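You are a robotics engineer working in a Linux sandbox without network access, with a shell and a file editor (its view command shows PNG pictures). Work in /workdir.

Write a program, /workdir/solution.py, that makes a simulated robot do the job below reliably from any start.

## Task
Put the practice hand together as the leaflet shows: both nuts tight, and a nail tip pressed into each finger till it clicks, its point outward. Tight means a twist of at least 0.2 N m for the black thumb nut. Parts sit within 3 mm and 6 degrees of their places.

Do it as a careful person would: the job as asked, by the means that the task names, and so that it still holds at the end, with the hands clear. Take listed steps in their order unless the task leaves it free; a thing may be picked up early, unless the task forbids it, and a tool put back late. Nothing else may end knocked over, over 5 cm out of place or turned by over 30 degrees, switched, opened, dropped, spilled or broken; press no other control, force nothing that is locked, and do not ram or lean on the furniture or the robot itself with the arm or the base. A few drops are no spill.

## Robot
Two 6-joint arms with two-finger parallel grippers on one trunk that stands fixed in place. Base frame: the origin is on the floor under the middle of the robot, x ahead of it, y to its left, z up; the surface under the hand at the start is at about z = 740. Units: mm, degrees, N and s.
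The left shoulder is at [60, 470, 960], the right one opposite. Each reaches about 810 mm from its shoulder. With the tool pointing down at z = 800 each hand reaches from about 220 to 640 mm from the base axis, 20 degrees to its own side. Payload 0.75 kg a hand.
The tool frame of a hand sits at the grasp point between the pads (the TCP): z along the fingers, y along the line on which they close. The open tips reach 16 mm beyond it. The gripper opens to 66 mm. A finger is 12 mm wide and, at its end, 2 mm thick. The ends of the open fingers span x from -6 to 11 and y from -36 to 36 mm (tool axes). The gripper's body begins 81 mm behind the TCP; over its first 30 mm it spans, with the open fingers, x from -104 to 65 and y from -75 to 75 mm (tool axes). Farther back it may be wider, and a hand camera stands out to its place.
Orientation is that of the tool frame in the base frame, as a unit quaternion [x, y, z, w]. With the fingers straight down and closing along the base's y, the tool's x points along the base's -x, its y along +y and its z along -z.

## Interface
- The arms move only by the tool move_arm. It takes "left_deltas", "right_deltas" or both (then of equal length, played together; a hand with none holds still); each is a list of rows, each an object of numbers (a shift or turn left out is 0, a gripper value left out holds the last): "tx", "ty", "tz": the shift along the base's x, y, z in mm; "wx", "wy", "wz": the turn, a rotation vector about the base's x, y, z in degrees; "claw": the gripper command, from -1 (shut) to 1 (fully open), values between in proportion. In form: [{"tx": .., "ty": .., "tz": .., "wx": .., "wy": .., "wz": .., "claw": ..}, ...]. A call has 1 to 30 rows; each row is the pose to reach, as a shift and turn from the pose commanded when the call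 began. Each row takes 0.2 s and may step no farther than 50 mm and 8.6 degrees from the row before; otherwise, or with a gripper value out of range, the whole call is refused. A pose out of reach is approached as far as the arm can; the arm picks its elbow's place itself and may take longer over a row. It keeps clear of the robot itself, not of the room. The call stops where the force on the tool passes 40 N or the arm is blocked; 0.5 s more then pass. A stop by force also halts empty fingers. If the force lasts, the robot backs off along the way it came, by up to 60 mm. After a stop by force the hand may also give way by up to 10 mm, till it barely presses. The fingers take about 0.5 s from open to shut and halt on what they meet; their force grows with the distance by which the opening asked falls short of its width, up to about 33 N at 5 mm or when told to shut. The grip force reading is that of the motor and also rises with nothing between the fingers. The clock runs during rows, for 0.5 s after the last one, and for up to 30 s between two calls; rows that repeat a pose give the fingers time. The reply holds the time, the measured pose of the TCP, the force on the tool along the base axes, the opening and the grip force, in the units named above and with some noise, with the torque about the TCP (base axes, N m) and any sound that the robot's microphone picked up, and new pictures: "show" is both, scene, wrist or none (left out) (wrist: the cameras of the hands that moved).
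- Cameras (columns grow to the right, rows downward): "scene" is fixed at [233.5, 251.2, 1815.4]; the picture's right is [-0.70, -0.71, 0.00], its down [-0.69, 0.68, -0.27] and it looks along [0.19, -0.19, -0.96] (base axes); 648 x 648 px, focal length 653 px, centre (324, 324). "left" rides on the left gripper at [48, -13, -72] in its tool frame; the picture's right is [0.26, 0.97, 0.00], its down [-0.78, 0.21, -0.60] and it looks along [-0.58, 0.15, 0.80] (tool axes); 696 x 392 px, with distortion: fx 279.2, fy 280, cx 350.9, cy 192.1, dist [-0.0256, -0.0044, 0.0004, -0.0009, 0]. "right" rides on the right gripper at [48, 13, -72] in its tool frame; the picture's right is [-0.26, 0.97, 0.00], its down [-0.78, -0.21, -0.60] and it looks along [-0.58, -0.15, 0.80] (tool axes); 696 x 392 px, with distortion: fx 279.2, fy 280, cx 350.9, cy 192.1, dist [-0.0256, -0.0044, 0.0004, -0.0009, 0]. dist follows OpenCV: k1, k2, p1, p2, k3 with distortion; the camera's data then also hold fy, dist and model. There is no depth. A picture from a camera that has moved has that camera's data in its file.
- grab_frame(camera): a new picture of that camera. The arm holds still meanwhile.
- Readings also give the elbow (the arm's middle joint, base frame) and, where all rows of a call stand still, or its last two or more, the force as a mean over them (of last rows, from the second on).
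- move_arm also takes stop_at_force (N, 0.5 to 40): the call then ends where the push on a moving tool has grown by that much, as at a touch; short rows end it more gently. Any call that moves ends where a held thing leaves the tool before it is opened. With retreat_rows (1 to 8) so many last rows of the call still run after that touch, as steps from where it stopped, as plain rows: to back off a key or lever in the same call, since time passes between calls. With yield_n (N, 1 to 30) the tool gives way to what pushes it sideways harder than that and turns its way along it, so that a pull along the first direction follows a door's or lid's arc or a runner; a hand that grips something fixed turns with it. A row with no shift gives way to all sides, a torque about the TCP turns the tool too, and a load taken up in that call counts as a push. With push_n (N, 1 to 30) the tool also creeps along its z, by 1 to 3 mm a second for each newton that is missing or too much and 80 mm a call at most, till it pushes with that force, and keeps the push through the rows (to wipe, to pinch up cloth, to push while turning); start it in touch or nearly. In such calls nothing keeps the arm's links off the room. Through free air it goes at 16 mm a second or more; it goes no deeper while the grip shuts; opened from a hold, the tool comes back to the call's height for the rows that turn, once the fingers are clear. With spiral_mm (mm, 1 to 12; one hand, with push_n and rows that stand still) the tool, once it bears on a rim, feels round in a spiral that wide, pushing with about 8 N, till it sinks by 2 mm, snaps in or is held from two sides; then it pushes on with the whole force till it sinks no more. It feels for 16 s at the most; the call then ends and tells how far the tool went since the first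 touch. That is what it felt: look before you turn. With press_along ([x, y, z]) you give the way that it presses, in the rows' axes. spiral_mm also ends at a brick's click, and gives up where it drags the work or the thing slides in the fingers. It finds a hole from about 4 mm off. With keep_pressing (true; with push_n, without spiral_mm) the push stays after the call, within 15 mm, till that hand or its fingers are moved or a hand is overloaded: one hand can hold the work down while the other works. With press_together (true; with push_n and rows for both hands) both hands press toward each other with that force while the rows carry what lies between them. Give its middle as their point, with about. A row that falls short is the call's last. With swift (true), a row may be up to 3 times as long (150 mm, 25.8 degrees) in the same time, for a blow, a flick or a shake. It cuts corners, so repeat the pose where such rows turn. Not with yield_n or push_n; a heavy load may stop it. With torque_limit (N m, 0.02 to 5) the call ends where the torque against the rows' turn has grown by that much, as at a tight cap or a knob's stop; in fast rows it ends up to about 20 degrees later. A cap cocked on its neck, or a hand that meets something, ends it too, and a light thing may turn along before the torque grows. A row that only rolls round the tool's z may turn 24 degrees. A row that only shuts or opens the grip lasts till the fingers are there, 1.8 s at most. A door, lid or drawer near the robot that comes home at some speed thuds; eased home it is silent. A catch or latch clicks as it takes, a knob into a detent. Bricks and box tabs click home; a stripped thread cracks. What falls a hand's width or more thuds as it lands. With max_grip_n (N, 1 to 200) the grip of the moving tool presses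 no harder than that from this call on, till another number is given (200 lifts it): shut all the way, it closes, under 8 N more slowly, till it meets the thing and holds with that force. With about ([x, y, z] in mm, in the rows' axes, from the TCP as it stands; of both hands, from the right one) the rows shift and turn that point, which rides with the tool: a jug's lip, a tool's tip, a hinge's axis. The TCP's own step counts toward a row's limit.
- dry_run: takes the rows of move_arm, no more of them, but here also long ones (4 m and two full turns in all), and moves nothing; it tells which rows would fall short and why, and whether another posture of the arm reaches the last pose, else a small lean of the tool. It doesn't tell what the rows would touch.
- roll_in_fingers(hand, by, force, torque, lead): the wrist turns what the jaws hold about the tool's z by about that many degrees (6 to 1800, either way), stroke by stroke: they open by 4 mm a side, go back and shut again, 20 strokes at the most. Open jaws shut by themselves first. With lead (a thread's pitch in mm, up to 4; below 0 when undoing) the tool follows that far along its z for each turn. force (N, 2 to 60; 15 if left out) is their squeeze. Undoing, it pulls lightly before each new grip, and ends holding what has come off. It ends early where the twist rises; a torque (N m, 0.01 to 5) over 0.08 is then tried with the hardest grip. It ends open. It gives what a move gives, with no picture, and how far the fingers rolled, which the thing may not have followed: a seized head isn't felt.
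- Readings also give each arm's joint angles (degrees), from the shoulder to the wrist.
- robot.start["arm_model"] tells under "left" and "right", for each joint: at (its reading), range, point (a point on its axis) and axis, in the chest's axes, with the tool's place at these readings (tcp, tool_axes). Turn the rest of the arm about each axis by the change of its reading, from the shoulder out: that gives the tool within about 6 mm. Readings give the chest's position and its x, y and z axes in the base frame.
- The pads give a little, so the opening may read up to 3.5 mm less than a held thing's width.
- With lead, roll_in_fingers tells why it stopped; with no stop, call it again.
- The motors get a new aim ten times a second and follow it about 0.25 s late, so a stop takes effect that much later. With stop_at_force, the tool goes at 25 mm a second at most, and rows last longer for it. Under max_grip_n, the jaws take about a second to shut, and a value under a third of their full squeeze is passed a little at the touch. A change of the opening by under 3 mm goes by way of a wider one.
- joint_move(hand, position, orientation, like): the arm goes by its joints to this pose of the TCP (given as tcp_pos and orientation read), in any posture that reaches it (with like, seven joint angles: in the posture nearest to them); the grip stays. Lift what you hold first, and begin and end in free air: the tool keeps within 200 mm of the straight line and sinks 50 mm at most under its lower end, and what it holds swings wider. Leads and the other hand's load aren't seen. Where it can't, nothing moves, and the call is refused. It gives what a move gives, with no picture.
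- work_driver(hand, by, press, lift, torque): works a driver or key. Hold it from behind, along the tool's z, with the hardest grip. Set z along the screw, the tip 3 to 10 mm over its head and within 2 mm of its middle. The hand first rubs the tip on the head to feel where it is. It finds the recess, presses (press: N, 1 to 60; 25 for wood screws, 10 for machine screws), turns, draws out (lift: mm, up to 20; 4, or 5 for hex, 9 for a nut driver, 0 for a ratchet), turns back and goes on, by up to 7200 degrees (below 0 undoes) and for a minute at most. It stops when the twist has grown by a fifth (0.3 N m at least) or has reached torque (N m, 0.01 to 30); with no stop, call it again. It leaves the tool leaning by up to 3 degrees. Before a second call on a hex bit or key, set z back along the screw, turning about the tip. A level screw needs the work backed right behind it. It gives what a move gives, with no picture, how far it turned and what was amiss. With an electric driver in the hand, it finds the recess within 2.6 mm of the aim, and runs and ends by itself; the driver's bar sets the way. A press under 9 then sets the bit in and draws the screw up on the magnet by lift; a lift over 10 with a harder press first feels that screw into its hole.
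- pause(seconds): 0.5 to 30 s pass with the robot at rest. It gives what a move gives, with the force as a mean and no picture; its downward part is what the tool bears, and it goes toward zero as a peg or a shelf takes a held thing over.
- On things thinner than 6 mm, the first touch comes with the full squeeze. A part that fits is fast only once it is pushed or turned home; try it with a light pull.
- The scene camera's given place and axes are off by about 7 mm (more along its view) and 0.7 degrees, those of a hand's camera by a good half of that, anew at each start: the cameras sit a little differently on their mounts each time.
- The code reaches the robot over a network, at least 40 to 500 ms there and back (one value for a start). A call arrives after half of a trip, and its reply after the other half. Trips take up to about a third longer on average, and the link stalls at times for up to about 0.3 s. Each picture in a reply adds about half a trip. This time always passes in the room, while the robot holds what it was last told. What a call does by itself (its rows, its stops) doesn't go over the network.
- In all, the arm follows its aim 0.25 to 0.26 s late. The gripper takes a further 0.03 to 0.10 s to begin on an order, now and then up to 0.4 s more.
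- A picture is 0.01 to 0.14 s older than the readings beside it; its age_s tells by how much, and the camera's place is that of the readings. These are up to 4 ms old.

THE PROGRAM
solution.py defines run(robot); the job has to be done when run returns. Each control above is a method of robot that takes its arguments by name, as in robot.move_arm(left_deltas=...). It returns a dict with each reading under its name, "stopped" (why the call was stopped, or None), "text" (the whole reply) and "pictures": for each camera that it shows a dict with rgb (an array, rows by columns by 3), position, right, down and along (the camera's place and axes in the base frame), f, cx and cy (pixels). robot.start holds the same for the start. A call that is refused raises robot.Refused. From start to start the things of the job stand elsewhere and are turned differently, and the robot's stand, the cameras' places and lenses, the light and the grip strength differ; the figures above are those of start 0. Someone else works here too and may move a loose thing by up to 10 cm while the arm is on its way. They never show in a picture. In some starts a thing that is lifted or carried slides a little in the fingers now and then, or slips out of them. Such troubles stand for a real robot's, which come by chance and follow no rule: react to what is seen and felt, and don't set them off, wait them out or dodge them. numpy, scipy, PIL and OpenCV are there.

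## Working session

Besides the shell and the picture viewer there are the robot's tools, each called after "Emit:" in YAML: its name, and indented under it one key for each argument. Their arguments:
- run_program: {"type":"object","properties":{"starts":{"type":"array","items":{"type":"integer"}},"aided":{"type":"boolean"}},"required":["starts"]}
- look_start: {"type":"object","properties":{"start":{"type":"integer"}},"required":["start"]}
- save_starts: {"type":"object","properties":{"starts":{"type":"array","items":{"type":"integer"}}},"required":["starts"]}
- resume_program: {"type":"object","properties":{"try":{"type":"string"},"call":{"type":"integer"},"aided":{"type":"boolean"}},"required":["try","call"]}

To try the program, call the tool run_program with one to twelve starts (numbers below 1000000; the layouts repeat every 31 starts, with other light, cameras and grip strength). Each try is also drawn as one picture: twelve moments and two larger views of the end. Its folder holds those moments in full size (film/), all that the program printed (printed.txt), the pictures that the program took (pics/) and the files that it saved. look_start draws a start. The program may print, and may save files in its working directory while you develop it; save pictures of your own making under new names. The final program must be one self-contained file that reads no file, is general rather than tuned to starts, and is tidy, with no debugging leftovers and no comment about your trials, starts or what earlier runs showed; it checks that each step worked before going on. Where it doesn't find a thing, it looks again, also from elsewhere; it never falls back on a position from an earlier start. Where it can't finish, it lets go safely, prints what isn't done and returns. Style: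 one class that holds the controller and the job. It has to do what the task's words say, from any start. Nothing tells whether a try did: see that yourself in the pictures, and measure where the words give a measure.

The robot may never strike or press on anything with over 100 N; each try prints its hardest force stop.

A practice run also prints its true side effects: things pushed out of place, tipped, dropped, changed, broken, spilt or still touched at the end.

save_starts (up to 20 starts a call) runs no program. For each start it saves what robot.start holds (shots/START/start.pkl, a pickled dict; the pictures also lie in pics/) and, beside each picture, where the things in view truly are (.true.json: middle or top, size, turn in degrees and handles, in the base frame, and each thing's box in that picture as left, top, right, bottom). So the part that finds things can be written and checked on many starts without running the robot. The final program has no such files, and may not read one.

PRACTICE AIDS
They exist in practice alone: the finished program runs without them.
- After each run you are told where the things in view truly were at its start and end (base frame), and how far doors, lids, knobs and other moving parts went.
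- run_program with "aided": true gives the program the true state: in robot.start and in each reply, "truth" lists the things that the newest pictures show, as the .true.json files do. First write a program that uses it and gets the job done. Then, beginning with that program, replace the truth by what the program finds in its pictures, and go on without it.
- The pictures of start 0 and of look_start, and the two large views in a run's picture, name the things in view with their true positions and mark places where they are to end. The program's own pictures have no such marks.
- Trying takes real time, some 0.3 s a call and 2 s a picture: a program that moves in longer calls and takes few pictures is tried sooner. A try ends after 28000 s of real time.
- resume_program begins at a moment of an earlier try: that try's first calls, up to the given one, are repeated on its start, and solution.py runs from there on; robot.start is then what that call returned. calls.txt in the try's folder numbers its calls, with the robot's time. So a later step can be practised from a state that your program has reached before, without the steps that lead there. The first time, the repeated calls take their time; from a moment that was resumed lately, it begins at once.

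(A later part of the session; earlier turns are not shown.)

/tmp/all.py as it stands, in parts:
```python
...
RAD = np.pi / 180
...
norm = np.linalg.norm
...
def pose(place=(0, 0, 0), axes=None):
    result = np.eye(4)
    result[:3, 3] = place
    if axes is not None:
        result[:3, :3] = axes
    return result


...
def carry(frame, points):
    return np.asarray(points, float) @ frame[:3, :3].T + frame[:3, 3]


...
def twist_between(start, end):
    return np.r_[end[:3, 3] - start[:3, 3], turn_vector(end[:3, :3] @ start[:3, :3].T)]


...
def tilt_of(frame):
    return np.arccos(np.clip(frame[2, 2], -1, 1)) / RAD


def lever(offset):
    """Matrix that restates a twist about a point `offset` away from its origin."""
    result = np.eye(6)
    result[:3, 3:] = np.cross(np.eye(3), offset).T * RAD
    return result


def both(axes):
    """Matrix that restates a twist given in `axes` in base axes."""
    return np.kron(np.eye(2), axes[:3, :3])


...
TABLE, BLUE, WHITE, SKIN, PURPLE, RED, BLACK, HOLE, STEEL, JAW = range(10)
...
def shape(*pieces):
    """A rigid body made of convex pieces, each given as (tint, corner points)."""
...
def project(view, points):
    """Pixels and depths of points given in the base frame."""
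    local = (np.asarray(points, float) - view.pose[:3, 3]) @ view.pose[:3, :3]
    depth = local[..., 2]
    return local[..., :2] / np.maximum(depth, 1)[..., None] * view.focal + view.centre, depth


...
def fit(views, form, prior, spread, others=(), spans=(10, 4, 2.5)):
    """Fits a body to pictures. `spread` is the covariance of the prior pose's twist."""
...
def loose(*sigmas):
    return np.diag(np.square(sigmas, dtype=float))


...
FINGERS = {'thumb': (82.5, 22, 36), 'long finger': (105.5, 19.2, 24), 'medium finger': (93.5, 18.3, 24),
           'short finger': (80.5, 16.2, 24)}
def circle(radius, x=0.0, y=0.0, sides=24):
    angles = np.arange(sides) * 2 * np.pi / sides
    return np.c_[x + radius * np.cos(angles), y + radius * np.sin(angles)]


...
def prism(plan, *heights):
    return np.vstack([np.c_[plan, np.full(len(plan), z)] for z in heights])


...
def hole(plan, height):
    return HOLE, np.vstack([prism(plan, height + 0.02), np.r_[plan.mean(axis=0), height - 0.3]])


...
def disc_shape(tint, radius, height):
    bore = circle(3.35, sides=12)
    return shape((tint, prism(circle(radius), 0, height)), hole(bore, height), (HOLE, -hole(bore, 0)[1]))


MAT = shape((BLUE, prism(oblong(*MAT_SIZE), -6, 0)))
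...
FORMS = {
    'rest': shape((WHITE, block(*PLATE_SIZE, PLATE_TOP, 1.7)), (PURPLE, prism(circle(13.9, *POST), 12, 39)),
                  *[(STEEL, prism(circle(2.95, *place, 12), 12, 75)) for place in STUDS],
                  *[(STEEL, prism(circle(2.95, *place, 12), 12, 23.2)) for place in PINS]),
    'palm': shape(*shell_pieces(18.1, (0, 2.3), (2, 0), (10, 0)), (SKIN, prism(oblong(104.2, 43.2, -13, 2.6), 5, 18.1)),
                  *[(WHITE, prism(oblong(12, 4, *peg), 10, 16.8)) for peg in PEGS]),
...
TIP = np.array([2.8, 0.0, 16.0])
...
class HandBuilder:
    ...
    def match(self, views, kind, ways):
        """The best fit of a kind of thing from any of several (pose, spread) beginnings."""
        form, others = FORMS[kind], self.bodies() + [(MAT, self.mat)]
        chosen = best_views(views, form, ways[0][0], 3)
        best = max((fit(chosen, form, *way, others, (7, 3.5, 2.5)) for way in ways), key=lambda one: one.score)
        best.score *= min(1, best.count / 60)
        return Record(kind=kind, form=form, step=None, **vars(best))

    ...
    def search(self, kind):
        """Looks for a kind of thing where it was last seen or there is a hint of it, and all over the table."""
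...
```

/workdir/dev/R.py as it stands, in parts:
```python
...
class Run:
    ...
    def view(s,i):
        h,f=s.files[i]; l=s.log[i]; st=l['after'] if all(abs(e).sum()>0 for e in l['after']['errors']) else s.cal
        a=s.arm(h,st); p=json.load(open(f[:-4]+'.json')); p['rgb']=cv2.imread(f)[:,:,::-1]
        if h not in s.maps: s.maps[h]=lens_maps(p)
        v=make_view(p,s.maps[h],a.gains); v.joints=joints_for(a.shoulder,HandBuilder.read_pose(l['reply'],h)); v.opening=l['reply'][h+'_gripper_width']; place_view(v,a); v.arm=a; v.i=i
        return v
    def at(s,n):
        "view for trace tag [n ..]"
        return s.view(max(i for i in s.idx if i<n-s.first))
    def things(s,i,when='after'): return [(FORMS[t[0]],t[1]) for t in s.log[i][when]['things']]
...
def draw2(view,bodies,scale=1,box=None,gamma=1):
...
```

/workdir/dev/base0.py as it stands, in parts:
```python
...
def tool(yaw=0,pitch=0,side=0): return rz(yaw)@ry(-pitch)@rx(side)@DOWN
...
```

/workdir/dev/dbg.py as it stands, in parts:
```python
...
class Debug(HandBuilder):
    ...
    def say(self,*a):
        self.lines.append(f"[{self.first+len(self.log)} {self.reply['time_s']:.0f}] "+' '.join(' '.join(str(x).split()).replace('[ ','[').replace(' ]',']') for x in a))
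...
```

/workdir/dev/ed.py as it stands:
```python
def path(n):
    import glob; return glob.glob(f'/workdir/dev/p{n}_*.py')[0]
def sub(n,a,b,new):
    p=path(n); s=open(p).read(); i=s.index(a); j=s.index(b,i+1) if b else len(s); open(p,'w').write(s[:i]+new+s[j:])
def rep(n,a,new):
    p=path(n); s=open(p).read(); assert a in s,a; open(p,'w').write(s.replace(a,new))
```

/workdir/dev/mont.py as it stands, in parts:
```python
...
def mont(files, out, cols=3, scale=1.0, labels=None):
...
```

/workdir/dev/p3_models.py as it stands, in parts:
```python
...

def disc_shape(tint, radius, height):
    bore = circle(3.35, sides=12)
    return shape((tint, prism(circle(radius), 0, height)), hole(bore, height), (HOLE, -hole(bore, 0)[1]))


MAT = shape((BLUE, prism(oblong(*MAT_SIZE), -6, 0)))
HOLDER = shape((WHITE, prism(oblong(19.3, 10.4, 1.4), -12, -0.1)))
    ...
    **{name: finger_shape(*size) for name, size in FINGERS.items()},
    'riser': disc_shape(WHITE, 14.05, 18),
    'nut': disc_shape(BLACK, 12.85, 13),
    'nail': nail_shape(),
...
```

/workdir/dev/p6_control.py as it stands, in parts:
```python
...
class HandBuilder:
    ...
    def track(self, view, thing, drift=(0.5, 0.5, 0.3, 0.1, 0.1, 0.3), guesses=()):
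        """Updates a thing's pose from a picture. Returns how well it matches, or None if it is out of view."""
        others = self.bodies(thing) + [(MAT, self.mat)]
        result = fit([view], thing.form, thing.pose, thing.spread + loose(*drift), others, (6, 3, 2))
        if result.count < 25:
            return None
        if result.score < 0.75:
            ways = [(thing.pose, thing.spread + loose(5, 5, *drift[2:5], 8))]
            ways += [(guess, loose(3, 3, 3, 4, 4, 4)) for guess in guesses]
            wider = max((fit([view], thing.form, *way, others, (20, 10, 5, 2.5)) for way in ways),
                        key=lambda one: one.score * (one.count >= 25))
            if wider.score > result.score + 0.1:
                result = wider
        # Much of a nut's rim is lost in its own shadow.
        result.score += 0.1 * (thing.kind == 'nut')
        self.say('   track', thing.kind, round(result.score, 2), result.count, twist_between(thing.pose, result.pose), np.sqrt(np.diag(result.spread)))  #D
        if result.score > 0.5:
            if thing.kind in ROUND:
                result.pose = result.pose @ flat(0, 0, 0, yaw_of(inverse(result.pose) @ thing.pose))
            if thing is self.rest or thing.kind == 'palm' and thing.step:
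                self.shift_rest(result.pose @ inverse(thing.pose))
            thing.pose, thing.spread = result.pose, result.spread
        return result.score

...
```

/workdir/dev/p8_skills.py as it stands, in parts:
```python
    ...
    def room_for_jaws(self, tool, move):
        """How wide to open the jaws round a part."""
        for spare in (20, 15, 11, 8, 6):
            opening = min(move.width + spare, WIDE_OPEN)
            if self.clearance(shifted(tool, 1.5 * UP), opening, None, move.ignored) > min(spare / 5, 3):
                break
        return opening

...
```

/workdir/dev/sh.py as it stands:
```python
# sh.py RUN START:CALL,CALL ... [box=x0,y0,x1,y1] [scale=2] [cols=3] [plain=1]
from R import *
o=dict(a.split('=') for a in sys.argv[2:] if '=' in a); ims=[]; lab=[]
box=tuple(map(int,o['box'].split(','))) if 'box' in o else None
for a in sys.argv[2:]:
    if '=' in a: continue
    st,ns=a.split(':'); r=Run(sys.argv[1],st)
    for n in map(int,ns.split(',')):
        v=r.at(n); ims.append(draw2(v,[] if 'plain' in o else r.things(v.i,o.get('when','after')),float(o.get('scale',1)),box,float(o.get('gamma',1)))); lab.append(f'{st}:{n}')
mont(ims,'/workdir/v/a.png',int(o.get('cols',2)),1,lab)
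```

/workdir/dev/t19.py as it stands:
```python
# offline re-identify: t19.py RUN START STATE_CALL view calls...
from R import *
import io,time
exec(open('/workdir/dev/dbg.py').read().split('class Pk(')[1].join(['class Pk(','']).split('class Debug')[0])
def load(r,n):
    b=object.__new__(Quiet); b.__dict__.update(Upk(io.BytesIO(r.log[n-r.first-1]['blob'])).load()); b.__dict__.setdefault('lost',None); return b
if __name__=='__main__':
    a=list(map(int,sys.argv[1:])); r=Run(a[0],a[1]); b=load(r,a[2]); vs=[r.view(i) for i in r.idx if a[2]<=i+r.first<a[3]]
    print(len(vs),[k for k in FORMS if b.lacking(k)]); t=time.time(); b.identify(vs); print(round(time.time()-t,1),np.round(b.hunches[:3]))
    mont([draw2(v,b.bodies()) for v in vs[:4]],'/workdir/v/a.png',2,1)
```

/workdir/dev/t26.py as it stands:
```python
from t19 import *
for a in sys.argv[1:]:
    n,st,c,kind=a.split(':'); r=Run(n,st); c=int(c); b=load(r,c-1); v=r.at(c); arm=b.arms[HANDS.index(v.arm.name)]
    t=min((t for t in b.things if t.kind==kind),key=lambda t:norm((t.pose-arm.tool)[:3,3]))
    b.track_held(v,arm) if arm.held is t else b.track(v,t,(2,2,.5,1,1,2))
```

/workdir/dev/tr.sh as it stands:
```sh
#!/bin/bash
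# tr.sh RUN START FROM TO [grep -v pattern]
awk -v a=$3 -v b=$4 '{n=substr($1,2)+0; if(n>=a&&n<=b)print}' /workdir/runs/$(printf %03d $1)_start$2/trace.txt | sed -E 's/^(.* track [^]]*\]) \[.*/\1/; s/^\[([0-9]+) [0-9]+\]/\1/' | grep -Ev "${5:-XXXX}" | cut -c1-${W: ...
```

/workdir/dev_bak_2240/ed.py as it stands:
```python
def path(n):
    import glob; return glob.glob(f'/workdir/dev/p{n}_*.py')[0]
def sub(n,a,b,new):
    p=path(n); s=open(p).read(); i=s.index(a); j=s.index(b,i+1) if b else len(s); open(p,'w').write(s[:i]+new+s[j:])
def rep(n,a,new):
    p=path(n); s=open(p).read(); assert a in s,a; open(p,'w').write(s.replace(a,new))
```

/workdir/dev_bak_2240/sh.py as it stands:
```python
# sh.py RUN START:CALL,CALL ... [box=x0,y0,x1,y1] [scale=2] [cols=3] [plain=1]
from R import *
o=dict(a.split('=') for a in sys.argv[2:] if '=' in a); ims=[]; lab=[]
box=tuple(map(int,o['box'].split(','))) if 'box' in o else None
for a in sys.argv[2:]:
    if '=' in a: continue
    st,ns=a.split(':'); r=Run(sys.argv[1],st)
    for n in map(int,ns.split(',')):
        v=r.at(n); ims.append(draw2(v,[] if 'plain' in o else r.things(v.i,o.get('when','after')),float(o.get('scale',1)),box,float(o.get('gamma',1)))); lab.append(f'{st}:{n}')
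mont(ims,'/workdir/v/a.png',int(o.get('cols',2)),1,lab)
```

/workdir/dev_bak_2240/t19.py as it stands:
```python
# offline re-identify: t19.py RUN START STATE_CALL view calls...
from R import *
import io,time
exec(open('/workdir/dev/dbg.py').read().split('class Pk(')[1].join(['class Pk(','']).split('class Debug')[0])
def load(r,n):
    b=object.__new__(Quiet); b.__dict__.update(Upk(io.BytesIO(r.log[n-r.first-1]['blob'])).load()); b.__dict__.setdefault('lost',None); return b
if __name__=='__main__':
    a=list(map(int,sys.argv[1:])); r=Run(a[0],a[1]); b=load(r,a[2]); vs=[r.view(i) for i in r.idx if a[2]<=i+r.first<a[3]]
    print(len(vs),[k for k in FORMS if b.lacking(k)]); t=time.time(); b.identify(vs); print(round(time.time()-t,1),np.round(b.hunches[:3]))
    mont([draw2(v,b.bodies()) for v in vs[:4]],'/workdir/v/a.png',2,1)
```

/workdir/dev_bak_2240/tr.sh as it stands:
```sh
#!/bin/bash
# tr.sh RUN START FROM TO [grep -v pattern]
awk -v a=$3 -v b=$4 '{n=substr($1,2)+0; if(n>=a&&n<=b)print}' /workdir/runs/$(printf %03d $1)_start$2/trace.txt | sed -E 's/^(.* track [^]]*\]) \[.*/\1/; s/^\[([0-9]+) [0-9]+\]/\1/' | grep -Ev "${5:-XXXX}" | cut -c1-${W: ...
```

View /workdir/v/a.png

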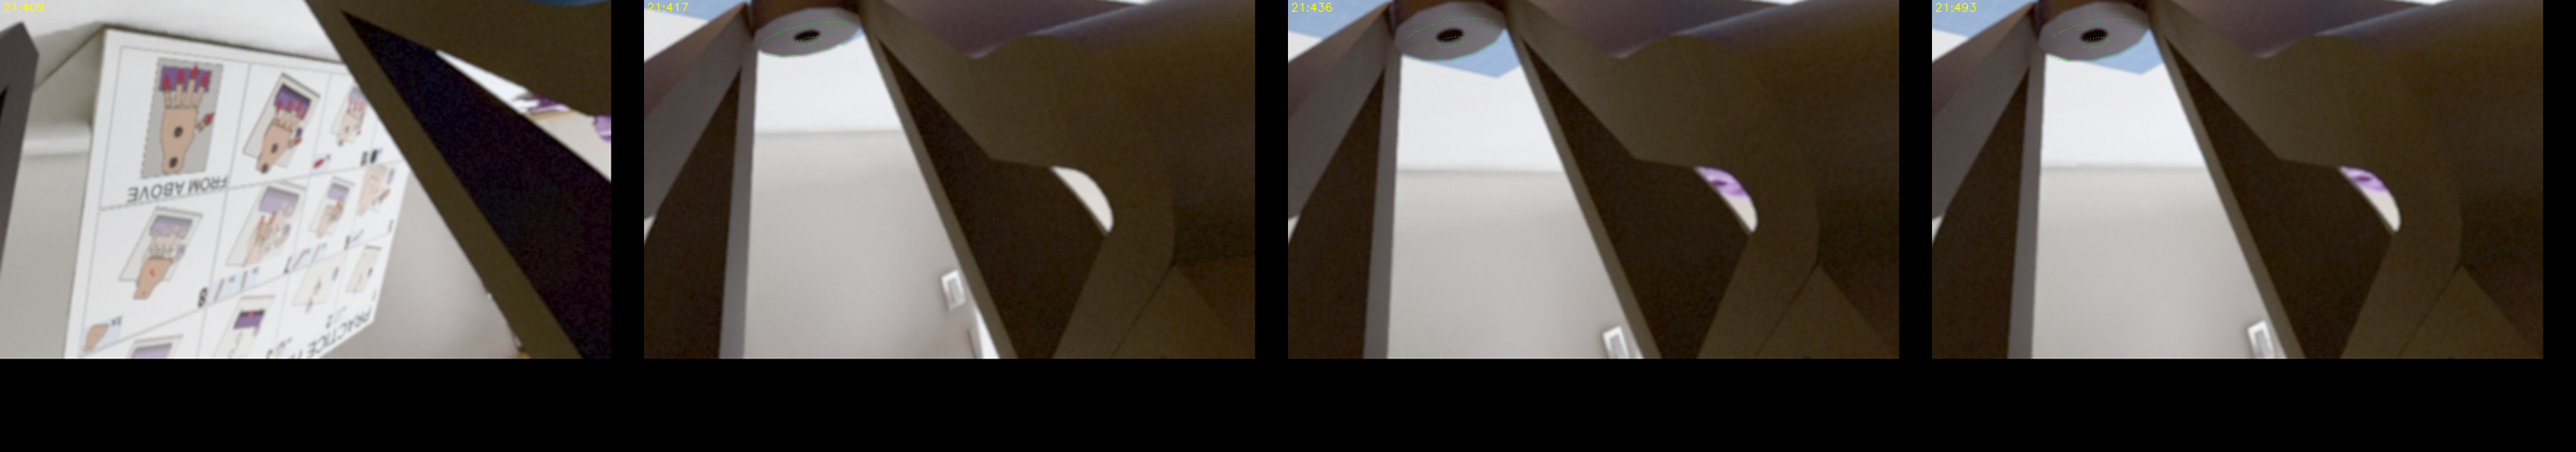

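```bash
cd /workdir/dev; cat > t29.py <<'EOF'
# per insertion: lean, attempts, success.  t29.py kind RUNS...
from t19 import *
import re,itertools
np.set_printoptions(precision=1,suppress=True,linewidth=200)
rows=[]
for n in sys.argv[2:]:
  for d in sorted(glob.glob(f'/workdir/runs/{int(n):03d}_start*/trace.txt')):
    st=re.search(r'start(\d+)',d).group(1); r=Run(n,st); cur=None
    for l in open(d):
        m=re.match(r'\[(\d+) (\d+)\] (.*)',l)
        if not m: continue
        t=m.group(3).strip()
        if t.startswith('MOVE'): cur=None
        if t.startswith('enter'):
            if cur is None:
                b=load(r,int(m.group(1))); mv=b.move
                cur=[mv.thing.kind if mv.thing.kind not in FINGERS else 'finger',round(-np.arcsin(mv.grip[2,0])/RAD),0,0,f'{n}:{st}:{m.group(1)}']; rows.append(cur)
            cur[2]+=1
        if t.startswith('seated') and cur: cur[3]=1
rows.sort()
for k,g in itertools.groupby(rows,key=lambda x:x[:2]):
    g=list(g)
    if sys.argv[1] in (k[0],'all'): print(k,len(g),'ok',sum(x[3] for x in g),'tries',' '.join(str(x[2])+'f'*(1-x[3]) for x in g))
EOF
python3 t29.py all 24 26 28 | cut -c1-220
```

```text
['bolster', -31] 3 ok 3 tries 1 1 1
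['bolster', -25] 7 ok 7 tries 1 1 1 1 1 1 2
['bolster', -18] 9 ok 9 tries 1 1 1 1 1 1 1 1 1
['bolster', -10] 5 ok 5 tries 1 1 1 1 2
['bolster', 10] 1 ok 1 tries 1
['bolster', 18] 2 ok 2 tries 1 1
['dome', -10] 3 ok 3 tries 1 1 1
['dome', 0] 9 ok 9 tries 1 1 1 1 1 1 1 1 1
['dome', 10] 3 ok 3 tries 1 1 3
['finger', -31] 3 ok 3 tries 1 1 1
['finger', -25] 6 ok 6 tries 1 1 1 1 1 1
['finger', -18] 12 ok 12 tries 1 1 1 1 1 1 1 1 1 1 1 1
['finger', -10] 12 ok 12 tries 1 1 1 1 1 1 1 1 1 1 1 1
['finger', 0] 8 ok 8 tries 1 1 1 1 1 1 1 1
['finger', 10] 52 ok 52 tries 1 1 1 1 1 1 1 1 1 1 1 1 1 1 1 1 1 1 1 1 1 1 1 1 1 1 1 1 1 1 1 1 1 1 1 1 1 1 1 1 1 1 1 1 1 1 1 1 1 1 1 2
['finger', 18] 17 ok 16 tries 1 1 1 1 1 1 1 1 1 1 1 1 1 1 1 2 3f
['finger', 25] 6 ok 6 tries 1 1 2 2 3 6
['finger', 31] 2 ok 2 tries 1 1
['nail', -10] 2 ok 1 tries 1 12f
['nail', 0] 30 ok 27 tries 1f 1f 1 1 1 1 1 1 1 1 1 1 1 1 1 1 1 1 1 1 1 1 1 1 1 1 2 3 10f 12
['nail', 10] 9 ok 9 tries 1 1 1 1 1 1 1 1 7
['nail', 18] 1 ok 1 tries 1
['nut', -31] 1 ok 1 tries 1
['nut', -25] 2 ok 2 tries 1 2
['nut', -18] 1 ok 1 tries 1
['nut', 0] 2 ok 2 tries 1 2
['nut', 10] 3 ok 2 tries 2 2 3f
['nut', 18] 4 ok 2 tries 1f 1 2f 3
['nut', 25] 26 ok 6 tries 1f 1f 1f 1f 1 1 1 1 2f 4f 4f 5f 5f 5f 5f 5f 6f 6f 6 7f 11f 11 12f 12f 12f 12f
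['nut', 31] 4 ok 0 tries 2f 2f 3f 12f
['nut', 37] 5 ok 5 tries 1 1 1 1 2
['nut', 43] 1 ok 1 tries 1
['palm', -18] 1 ok 1 tries 1
['palm', 0] 23 ok 23 tries 1 1 1 1 1 1 1 1 1 1 1 1 1 1 1 1 1 1 1 1 1 1 1
['palm', 10] 2 ok 1 tries 1f 1
['palm', 18] 1 ok 1 tries 1
['riser', -37] 1 ok 1 tries 1
['riser', -10] 2 ok 2 tries 1 1
['riser', 0] 34 ok 34 tries 1 1 1 1 1 1 1 1 1 1 1 1 1 1 1 1 1 1 1 1 1 1 1 1 1 1 1 1 1 1 1 1 1 1
['riser', 10] 3 ok 3 tries 1 1 1
['riser', 18] 4 ok 4 tries 1 1 1 1
['riser', 25] 8 ok 8 tries 1 1 1 1 1 1 2 3
['riser', 31] 1 ok 1 tries 1
['riser', 37] 1 ok 1 tries 2
['riser', 43] 2 ok 2 tries 1 2
```

```bash
cd /workdir/dev; python3 - <<'EOF'
from R import *
ims=[]
for st,n in ((21,436),(17,824)):
    r=Run(28,st); v=r.at(n)
    for w in (None,'before','after'):
        ims.append(draw2(v,r.things(v.i,w) if w else [],5,(280,85,420,185),0.5))
mont(ims,'/workdir/v/a.png',3,1)
EOF
```

```text
(no output)
```

View /workdir/v/a.png

```text
read_image /workdir/v/a.png failed: ret.returncode=1, ret.stderr=b'convert: the picture is 6300x1850 pixels; each side may be at most 4096\n'
```

```bash
cd /workdir/dev; grep -n "def mont" -A12 V.py; grep -n "def draw" -A10 V.py | head -14; python3 - <<'EOF'
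from R import *
ims=[]
for st,n in ((21,436),(17,824)):
    r=Run(28,st); v=r.at(n)
    for w in (None,'before','after'):
        ims.append(draw2(v,r.things(v.i,w) if w else [],4,(310,85,130,100),0.5))
mont(ims,'/workdir/v/a.png',3,1)
EOF
```

```text
6:def draw(view,items,scale=1,box=None,gamma=1):
7-    im=img(view)
8-    if gamma!=1: im=(255*(im/255)**gamma).astype(np.uint8)
9-    o=np.zeros(2)
10-    if box is not None:
11-        x0,y0,w,h=map(int,box); o=np.array([x0,y0]); im=cv2.warpAffine(im,np.float32([[1,0,-x0],[0,1,-y0]]),(w,h))
12-    im=cv2.resize(im,None,fx=scale,fy=scale,interpolation=cv2.INTER_CUBIC)
13-    for it in items:
14-        if isinstance(it,tuple):
15-            m=outline(view,it[0],it[1],[],900)
16-            if m is None: continue
```

View /workdir/v/a.png

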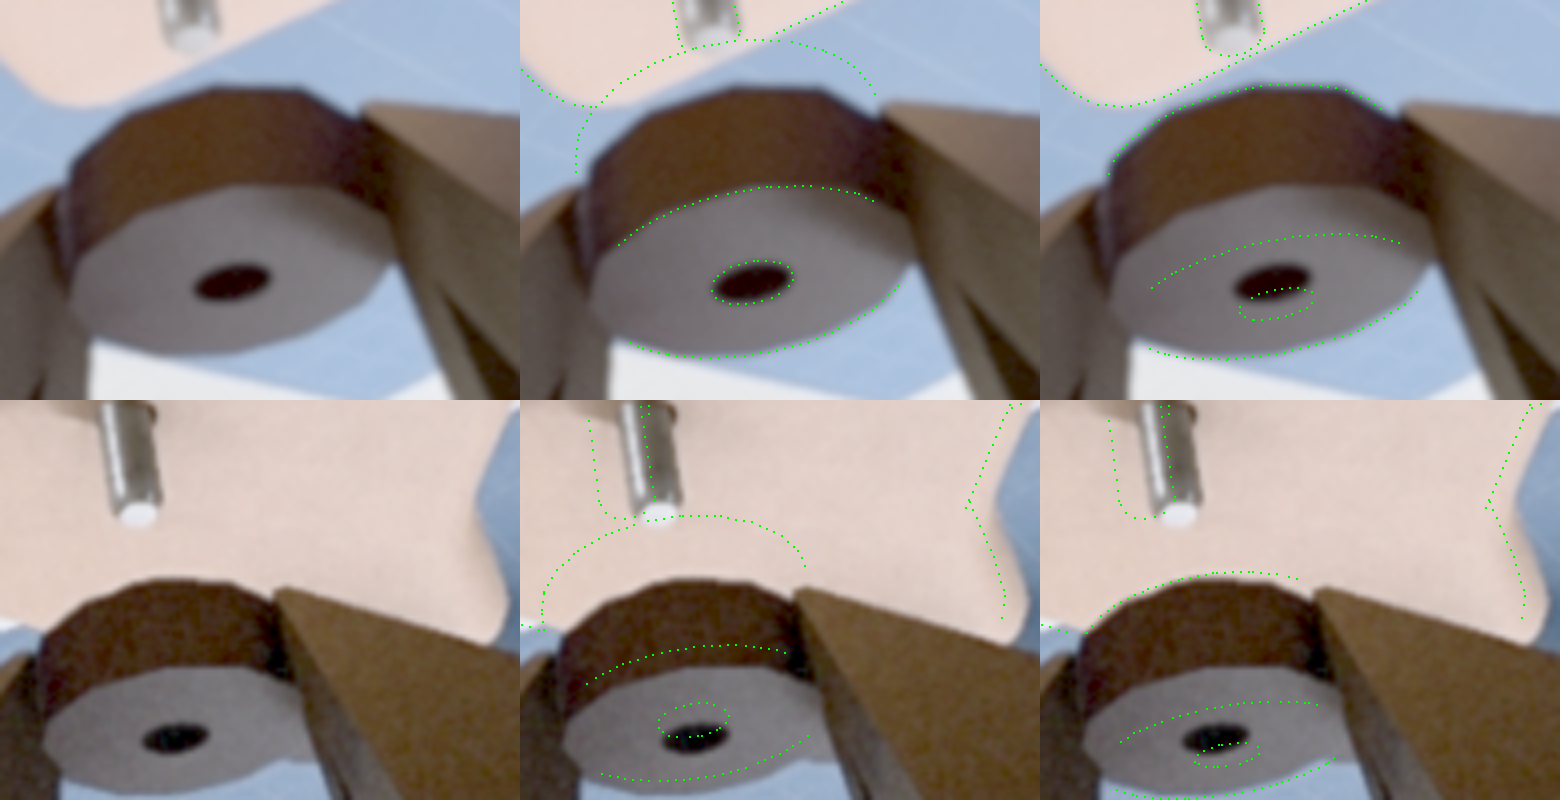

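```bash
cd /workdir/dev; python3 - <<'EOF'
from R import *
ims=[]
def near(r,n):
    v=r.at(n); th=[t for t in r.log[v.i]['after']['things'] if t[0]=='nut']; t=min(th,key=lambda t:norm(t[1][:3,3]-v.pose[:3,3])); c=project(v,carry(t[1],[0,0,6]))[0]
    return draw2(v,[],4,(int(c[0])-65,int(c[1])-50,130,100),0.5)
for rn,st,n in ((28,28,530),(26,9,405),(26,9,439),(28,30,501),(28,28,522),(28,27,470)):
    try: ims.append(near(Run(rn,st),n))
    except Exception as e: print(e)
mont(ims,'/workdir/v/a.png',3,1)
EOF
```

```text
(no output)
```

View /workdir/v/a.png

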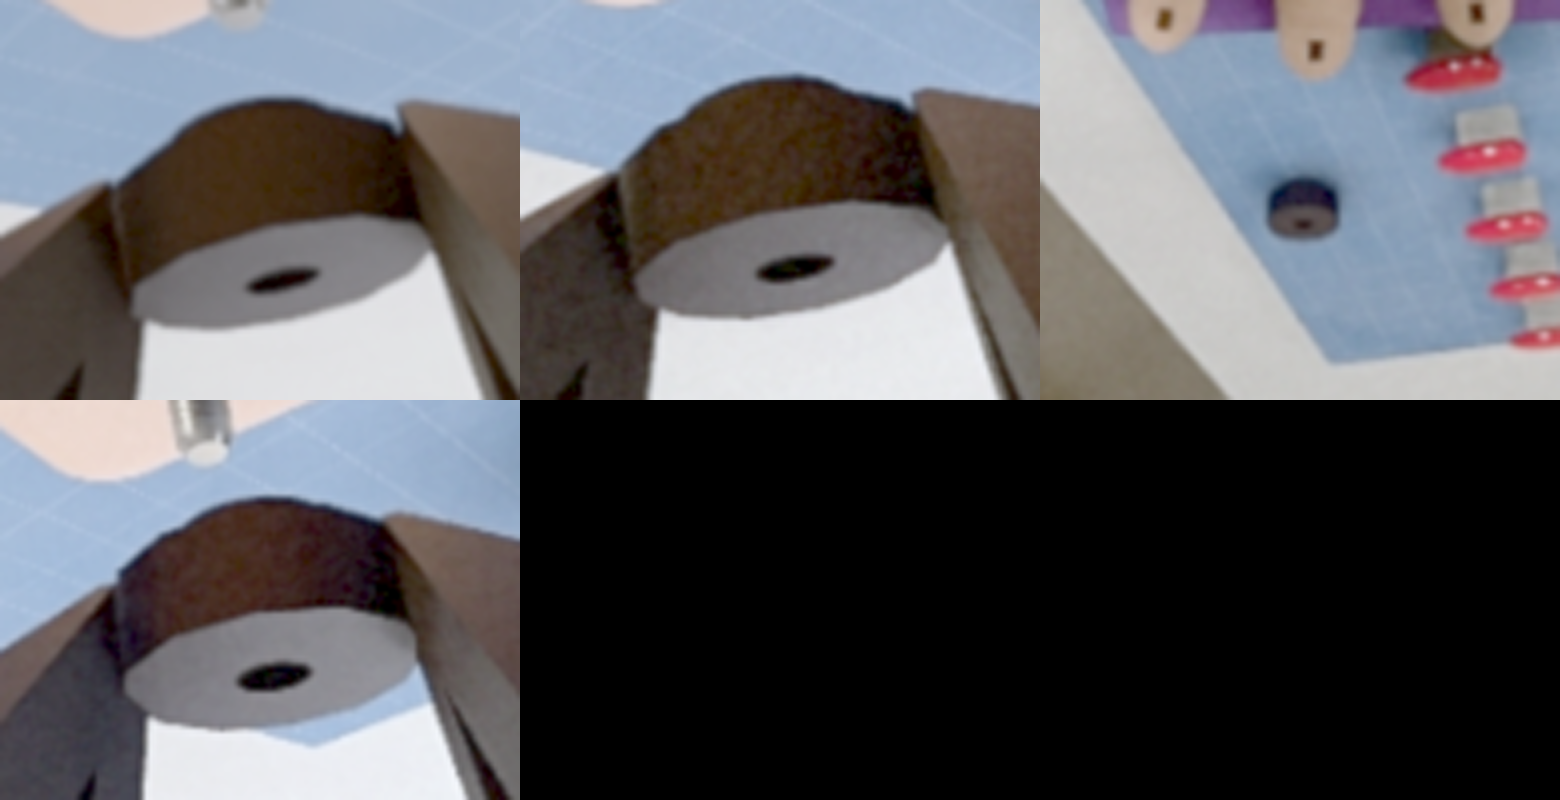

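```bash
cd /workdir/dev; cat > t30.py <<'EOF'
from t19 import *
import re
np.set_printoptions(precision=2,suppress=True,linewidth=200)
cases=[]
for n in (26,28):
  for d in sorted(glob.glob(f'/workdir/runs/{int(n):03d}_start*/trace.txt')):
    st=re.search(r'start(\d+)',d).group(1); r=Run(n,st); was=None;k=0
    for i in r.idx:
        e=r.log[i]; h=[t for t in e['before']['things'] if t[4]]
        if not h: was=None; continue
        if was is None and h[0][0]=='nut' and k<4:
            v=r.view(i); k+=1
            if tilt_of(h[0][1])<5: cases.append((v,h[0][1],[(FORMS[t[0]],t[1]) for t in e['before']['things'] if not t[4]]+[(MAT,e['before']['mat'])],round(-np.arcsin(v.tool[2,0])/RAD)))
        was=1
print(len(cases))
def ev(form):
    out=[]
    for v,P,oth,lean in cases:
        tips=v.tool@pose(TIP); rs=lever(P[:3,3]-tips[:3,3])@both(v.tool)
        f=fit([v],form,P,rs@loose(2,1,2,3,4,1.5)@rs.T,oth,(8,4,2))
        tw=both(v.tool).T@twist_between(P,f.pose); out.append(np.r_[lean,f.score,tw[:5]])
    return np.array(out)
for R,z0,rb in [(12.7,z,rb) for z in (3.5,4,4.5,5) for rb in (7,8,9)]+[(12.55,4,8),(12.85,4,8),(13,4,8)]:
    bore=circle(3.2,sides=12)
    o=ev(shape((BLACK,prism(circle(R),z0,13)),(BLACK,prism(circle(rb),0,z0+.5)),hole(bore,13),(HOLE,-hole(bore,0)[1])))
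    print(R,z0,rb,*[(o[m,1:].mean(0)) for m in (o[:,0]<5,(o[:,0]>5)&(o[:,0]<33),o[:,0]>33)])
EOF
python3 t30.py
```

```text
44
12.7 3.5 7 [ 0.94 -0.47 -0.   -0.02 -0.19 -0.37] [ 0.98 -1.68 -0.12  1.32 -0.2  -1.2 ] [ 0.88 -0.58  0.13 -0.42 -0.14 -0.34]
12.7 3.5 8 [ 0.93 -0.47 -0.   -0.01 -0.15 -0.32] [ 0.98 -1.67 -0.13  1.32 -0.17 -1.2 ] [ 0.97 -1.61 -0.19  1.23 -0.07 -0.81]
12.7 3.5 9 [ 0.93 -0.49 -0.   -0.01 -0.16 -0.46] [ 0.96 -1.72 -0.13  1.38 -0.19 -1.25] [ 0.9  -2.36 -0.36  2.42 -0.05 -1.19]
12.7 4 7 [ 0.94 -0.2  -0.02 -0.32 -0.08 -0.05] [ 0.99 -0.66  0.04 -0.16 -0.21 -0.53] [ 0.94 -0.06  0.2  -1.26 -0.21 -0.02]
12.7 4 8 [ 0.94 -0.18 -0.04 -0.35 -0.01 -0.01] [ 0.99 -0.71  0.03 -0.09 -0.2  -0.58] [ 0.97 -1.2  -0.11  0.56 -0.15 -0.69]
12.7 4 9 [ 0.93 -0.17 -0.02 -0.36 -0.17  0.01] [ 0.93 -0.82  0.    0.08 -0.17 -0.68] [ 0.81 -1.45 -0.16  0.96 -0.11 -0.72]
12.7 4.5 7 [ 0.93  0.16 -0.06 -0.76 -0.    0.36] [ 0.98  0.38  0.19 -1.68 -0.2   0.12] [ 0.95  0.31  0.25 -1.86 -0.25  0.05]
12.7 4.5 8 [ 0.93  0.14 -0.08 -0.73  0.09  0.38] [ 0.96  0.22  0.16 -1.44 -0.17  0.01] [ 0.85 -1.18 -0.11  0.52 -0.13 -0.6 ]
12.7 4.5 9 [ 0.93  0.14 -0.06 -0.74 -0.02  0.32] [ 0.87 -0.15  0.09 -0.89 -0.19 -0.23] [ 0.79 -1.97 -0.16  1.73 -0.02 -0.93]
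12.7 5 7 [ 0.92  0.5  -0.1  -1.15  0.08  0.78] [ 0.94  1.24  0.31 -2.93 -0.15  0.59] [ 0.81  0.22  0.23 -1.71 -0.28  0.08]
12.7 5 8 [ 0.92  0.5  -0.09 -1.16 -0.    0.77] [ 0.89  0.72  0.2  -2.15 -0.17  0.23] [ 0.82 -1.5  -0.15  1.04 -0.09 -0.78]
12.7 5 9 [ 0.92  0.51 -0.1  -1.16  0.06  0.81] [ 0.8  -0.21  0.04 -0.79 -0.18 -0.21] [ 0.79 -2.49 -0.29  2.56  0.05 -1.22]
12.55 4 8 [ 0.93  0.22 -0.06 -1.11 -0.09 -0.1 ] [ 0.98 -0.44  0.06 -0.58 -0.18 -0.81] [ 0.95 -1.16 -0.1   0.45 -0.06 -0.96]
12.85 4 8 [ 0.94 -0.6  -0.    0.43 -0.03  0.04] [ 0.99 -0.98 -0.01  0.41 -0.22 -0.34] [ 0.98 -1.26 -0.11  0.69 -0.21 -0.45]
13 4 8 [ 0.94 -1.01  0.01  1.18  0.06  0.06] [ 0.99 -1.23 -0.04  0.88 -0.25 -0.1 ] [ 0.98 -1.32 -0.13  0.84 -0.21 -0.17]
```

```bash
cd /workdir/dev; python3 - <<'EOF'
from ed import *
rep(6,"""        # Much of a nut's rim is lost in its own shadow.
        result.score += 0.1 * (thing.kind == 'nut')
""","")
sub(3,"def disc_shape","MAT = shape",'''def disc_shape(tint, *tiers):
    """A bored stack of discs, each given as radius, bottom and top."""
    bore = circle(3.3, sides=12)
    return shape(*[(tint, prism(circle(radius), *heights)) for radius, *heights in tiers],
                 hole(bore, tiers[0][2]), (HOLE, -hole(bore, 0)[1]))


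''')
rep(3,"disc_shape(WHITE, 14.05, 18)","disc_shape(WHITE, (14.05, 0, 18))")
rep(3,"disc_shape(BLACK, 12.85, 13)","disc_shape(BLACK, (12.75, 4.1, 13), (7.5, 0, 4.5))")
EOF
head -5 V.py; python3 t26.py 26:14:485:nut 26:9:439:nut 26:9:405:nut 26:9:397:nut 28:22:582:nut 28:22:650:nut 28:28:555:nut | cut -c1-100; bash tr.sh 28 21 56 72; bash tr.sh 28 18 298 320;  bash tr.sh 28 20 116 150 track
```

```text
import sys,os; sys.path.insert(0,'/workdir/dev')
os.environ['OPENBLAS_NUM_THREADS']='1'
from L import *
_src=''.join(open(_f).read() for _f in sorted(glob.glob('/workdir/dev/p[0-9]*.py'))); open('/tmp/all.py','w').write(_src); exec(compile(_src,'/tmp/all.py','exec'))
def img(view): return np.ascontiguousarray(np.clip(view.rgb,0,255).astype(np.uint8)[:,:,::-1])
track nut 0.54 135 [-0.06 0.06 0.22 1.18 1. 0.9 ] [0.42 0.27 0.64 1.37 1.53 3.46]
track nut 0.54 134 [ 0.4 1.02 -0.36 -0.08 -0.34 -0.22] [0.29 0.32 0.63 1.22 1.37 3.11]
track nut 0.86 124 [ 0.66 1.1 1.78 0.73 -0.8 0.01] [0.31 0.38 0.19 0.59 0.61 1.45]
track nut 0.76 153 [ 0.24 0.56 -0. 0.21 -0.03 -0.39] [0.36 0.45 0.3 0.49 0.53 2.99]
track nut 0.16 143 [ 0.75 -0.83 0.07 0.06 0.05 -0.16] [0.45 0.56 0.55 1.03 1.01 4.42]
track nut 0.58 151 [-2.17 -1.86 0.16 0.24 0.06 0.14] [0.27 0.31 0.48 1. 1.16 2.13]
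track nut 0.2 152 [ 1.14 -0.82 -0.04 -0.11 0.02 -0.47] [0.46 0.79 0.56 0.95 1.06 3.78]
57 calibrated right 0.98 [-0. -0.09 0.25 0.8 1.23 2.04 0.02 0.04 0.02 -0.09 6.68 -4.58 0.11 0.13 -0.23 -0.01 -5.35 -6.87 3.73 -0.04 0.14 0.27]
57 found rest 0.92 [498.8 -54.1 745.9 -162.2 0.1]
57 found dome 0.98 [596.4 284.8 746.3 162.5 0.1]
57 found bolster 0.95 [401.2 328.2 746. 103. 2.9]
57 found palm 0.83 [522.6 130.5 746. 179.7 0.2]
57 found short finger 0.97 [552.3 -267. 746.7 -65.9 0.1]
57 found medium finger 0.96 [349.6 -252. 746.6 -107.9 0.1]
57 found thumb 0.95 [480.9 -487.2 739.8 -125.4 0.]
57 found medium finger 0.93 [299.7 -138.5 744. 58.4 5.5]
57 found long finger 0.92 [345. -473.2 744.1 83.2 4.3]
57 found nail 0.99 [416.8 -353.5 758.3 179.9 0.]
57 found nail 0.99 [416.6 -403.4 758.3 179.6 0.]
57 found nail 0.99 [417.2 -253.5 757.9 -180. 0.1]
57 found nail 0.97 [417.3 -203.6 758.2 179.5 0.]
57 found nail 0.96 [417. -303.5 758. -179.2 0.]
57 found riser 0.95 [274.2 200.7 740.2 -0.9 0.1]
57 found riser 0.88 [319.9 -42.6 745.4 -0.2 0.1]
57 found nut 0.75 [609.1 -352.5 745.6 0.6 0.1]
57 found nut 0.74 [273.7 -228.8 739.6 2.6 0.]
57 DRAG [499. -54. -162.] 59.0 [373. -4. -110.] 0.5
57 MOVE ~palm 0.2 left [0. 2.6 12.5] [16. -0. 179.] [515. 470.7 740. 179.8 0.] relay
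60 track palm 0.87 160 [0.33 -0.19 -0.56 -0.1 -0.22 0.12]
65 approach [3.4 0.3 -6.8] [-0. 0.1 -6.3] [-0.3 -0. -6.] [-4.7 0.9 1.] [0.5 0.8 -0.1]
65 TROUBLE the jaws did not get round the palm
67 DRAG [499. -54. -162.] 59.0 [373. -4. -110.] 0.5
67 MOVE ~palm 0.6 left [0. 2.6 12.5] [0. 10. 0.] [564.9 445.5 740. -0.2 0.] relay
69 track palm 0.87 186 [-0.6 0.83 0.03 0.06 0.02 0.1]
298 track rest 0.98 116 [0.14 -0.07 -0.12 -0.03 -0.08 -0.1]
298 final 0.99 [0.22 -0.58 -1.11 0.18 -0.48 -0.13]
298 MOVE palm shell 0.5 left [0. 2.6 12.5] [0. 0. 180.] [417.7 56. 775.8 -112.5 0.1] 
301 track palm 0.87 162 [0.12 0.11 -0.59 0.13 -0.03 0.01]
308 approach [2.9 -0.2 -7.3] [-0.8 -0.1 -5.6] [-2. -0.3 -5.6] [-3.7 -0.4 -5.1] [-5.8 -0.3 -5.2] [-0.2 1.7 0.1]
308 TROUBLE the jaws did not get round the palm
310 MOVE palm shell 0.6 left [0. 2.6 12.5] [0. 0. 180.] [417.7 56. 775.8 -112.5 0.1] 
312 track palm 0.85 174 [9.65 1.52 0.04 0.07 -0.1 -0.63]
312 MOVE palm shell 0.7 left [0. 2.6 12.5] [0. 0. 180.] [417.7 56. 775.8 -112.5 0.1] 
314 track palm 0.87 162 [-0.19 0.21 0. -0.01 0.04 -0.03]
123 approach [4.5 -1.4 -6.8] [1.3 -1. -5.2] [0.3 -1. -5.2] [-0. -1. -5.1] [-0.4 -1. -5.2] [-0.3 0. -0.8]
123 TROUBLE the jaws did not get round the palm
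125 DRAG [374. -12. -152.] 28.1 [392. 18. -89.] 1.0
125 MOVE ~palm 0.3 left [0. 2.6 12.5] [0. 0. 180.] [388.6 508.1 740. -179. 0.] relay
134 approach [2.4 -0.9 -6.9] [1.4 -0.6 -5.8] [0.9 -0.5 -5.7] [0.4 -0.6 -5.5] [-0.2 -0.7 -5.4] [-0.2 -0.2 -0.8]
134 TROUBLE the jaws did not get round the palm
136 DRAG [374. -12. -152.] 28.1 [392. 18. -89.] 1.0
136 MOVE ~palm 0.8 left [22. 2.6 12.5] [0. 0. 0.] [388.6 508.1 740. 1. 0.] relay
143 approach [2.8 -0.4 -6.5] [1.1 -0.5 -3.] [-0.6 -0.4 -1.4] [-0.5 -0.1 0.3] [0.2 0.2 0.1]
144 closed 42.5 23.9 [-0.63 0.13 0.53 0.02 0.16 0.19]
```

```bash
cd /workdir/dev; python3 sh.py 28 18:301,312 20:127 box=150,0,420,250 scale=2 cols=2 gamma=1.5
```

```text
(no output)
```

View /workdir/v/a.png

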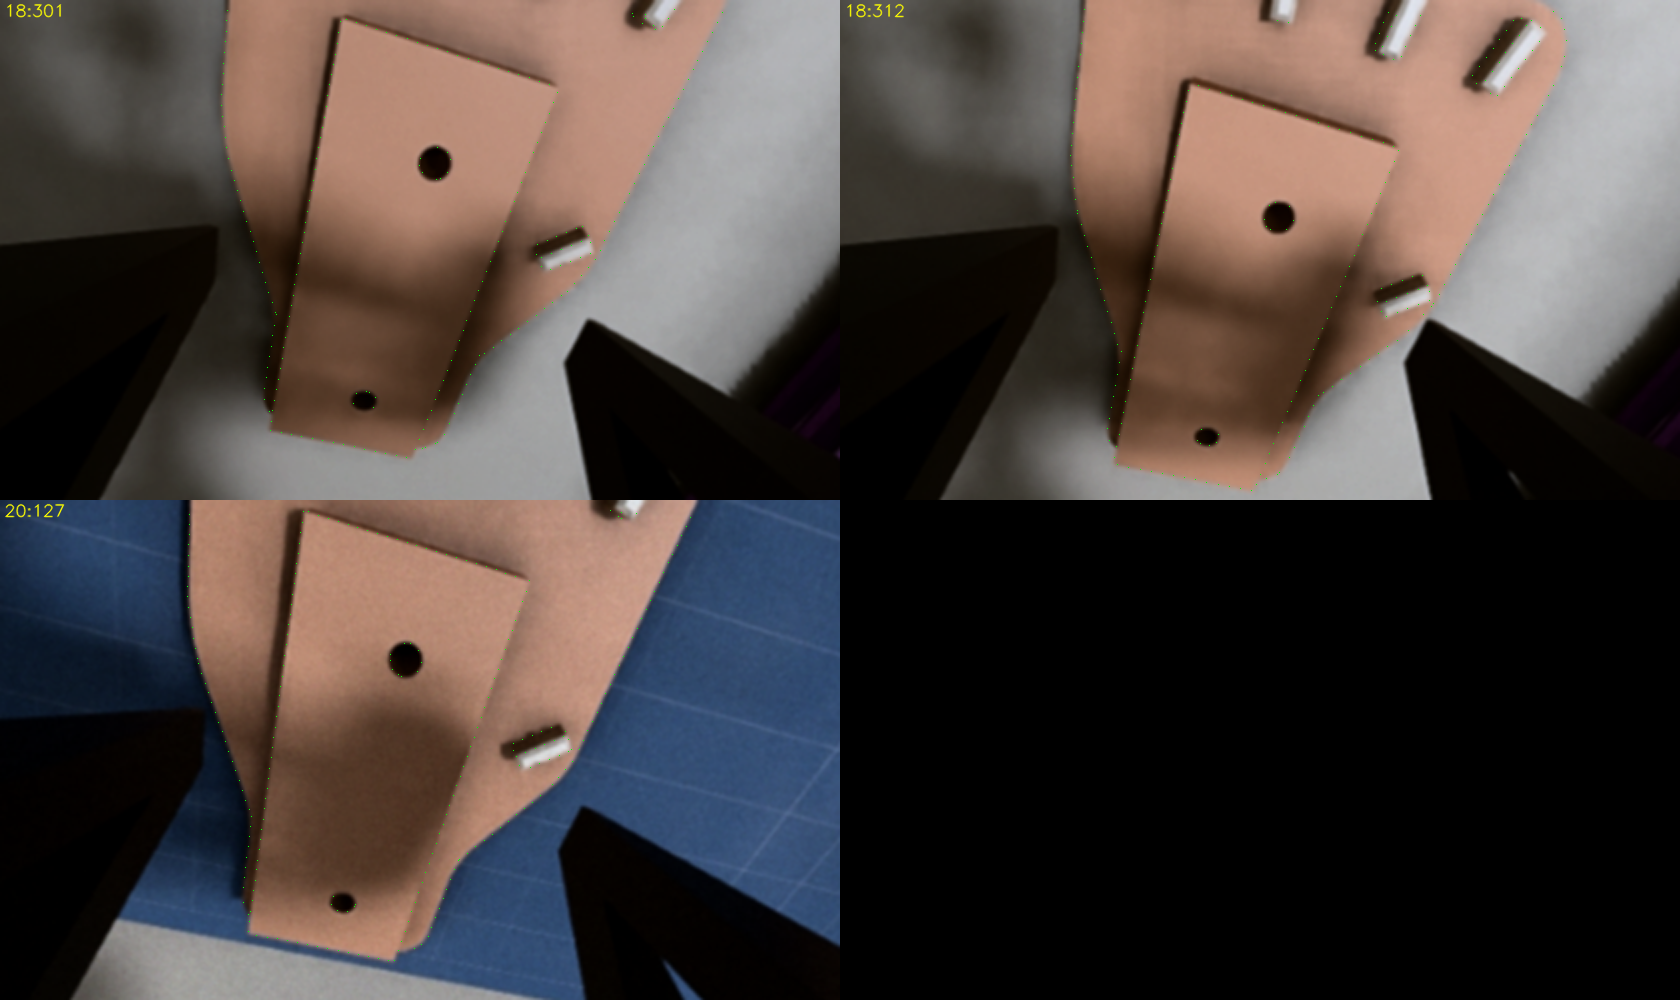

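```bash
cd /workdir/dev; python3 - <<'EOF'
from ed import *
rep(8,"opening, None, move.ignored) > min(spare / 5, 3)","opening, None, move.ignored[1:]) > min(spare / 5, 3)")
rep(6,"""        self.say('   track', thing.kind""","""        # Much of a nut's rim is lost in its own shadow.
        result.score += 0.1 * (thing.kind == 'nut')
        self.say('   track', thing.kind""")
EOF
W=220 bash tr.sh 28 17 228 262 'track'; echo; W=200 bash tr.sh 28 25 300 316 ; echo; W=200 bash tr.sh 28 28 545 562
```

```text
232 final 0.99 [-0.48 -0.48 -0.67 0.45 -0.04 0.07]
232 MOVE palm shell 0.2 left [0. 2.6 12.5] [0. 0. 180.] [418.8 118.8 775.6 -101.1 0.] 
241 TROUBLE stopped in row 2 (left hand): the force on the tool passed its limit at 41 N (the readings are from after the stop); the commanded pose is now the measured one
244 MOVE palm shell 0.4 left [0. 2.6 12.5] [0. 0. 0.] [418.8 118.8 775.6 -101.1 0.] 
252 TROUBLE stopped in row 2 (left hand): the force on the tool passed its limit at 40 N (the readings are from after the stop); the commanded pose is now the measured one
255 MOVE palm shell 0.4 left [0. 2.6 12.5] [0. 0. 0.] [418.8 118.8 775.6 -101.1 0.] 

301 approach [3.2 -0.5 -5.4] [1.3 -0.5 -2.1] [0.9 -0.3 -0.6] [-0.4 -0.2 -0.4] [0. 0.1 -0.1]
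302 enter [0.62 -0.19 44.76] [-6. 6.9 -0.7]
303 press 3 [0.62 -0.19 44.76] -> [-0.65 0.88 40.89] [-0.1 -0.1 0.8] 42.3
305 track palm 0.86 118 [0.02 -0.03 0.02 0.01 -0.03 -0.04]
305 in [-0.38 0.98 36.6] [0.18 -0. -0.14] [0.4 0.7 0.3] 42.3
306 seated [-0.09 0.44 0.46]
311 track rest 0.91 154 [-0.57 0.33 -0.16 0.14 0.03 0.25]
311 final 0.85 [-0.56 0.82 -0.03 0.39 -0.08 -0.04]
311 MOVE thumb 4.9 right [4.75 0. 7.5] [0. 31. 0.] [380.5 77.2 785.6 -160.5 0.5] 
313 TEXT right hand out of reach, : row 25 (row 25: the arm would meet the robot's body; short by 4.0 mm and 0.0 degrees)
313 TROUBLE an arm fell short of its pose
316 MOVE thumb 5.0 right [4.75 0. 7.5] [0. 31. 0.] [380.5 77.2 785.6 -160.5 0.5] 

546 track nut 1.03 105 [1.44 1.92 -0.9 0.59 0.14 2.56]
551 approach [-4.9 -16. 1.2] [-4.2 -3.7 0.6] [-4.9 -1.2 1.7] [-5.2 -0.3 2.] [-4.2 -1.1 -1.7]
551 TROUBLE the jaws did not get round the nut
553 MOVE rear nut 3.0 right [0. 0. 6.] [-34. -26. -101.] [455.3 106.9 807.3 160.1 0.1] 
555 track nut 0.4 113 [2.5 4.05 -0.19 0.84 0.09 -0.15]
555 TROUBLE the nut is not where it was
558 TEXT right hand out of reach, : row 10 (row 10: joint 4 at its end (1 is at the shoulder); short by 7.0 mm and 5.0 degrees)
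558 TROUBLE an arm fell short of its pose
562 TEXT right hand out of reach, : row 2 (row 2: joint 4 at its end (1 is at the shoulder); short by 18.0 mm and 6.0 degrees)
562 TROUBLE an arm fell short of its pose
```

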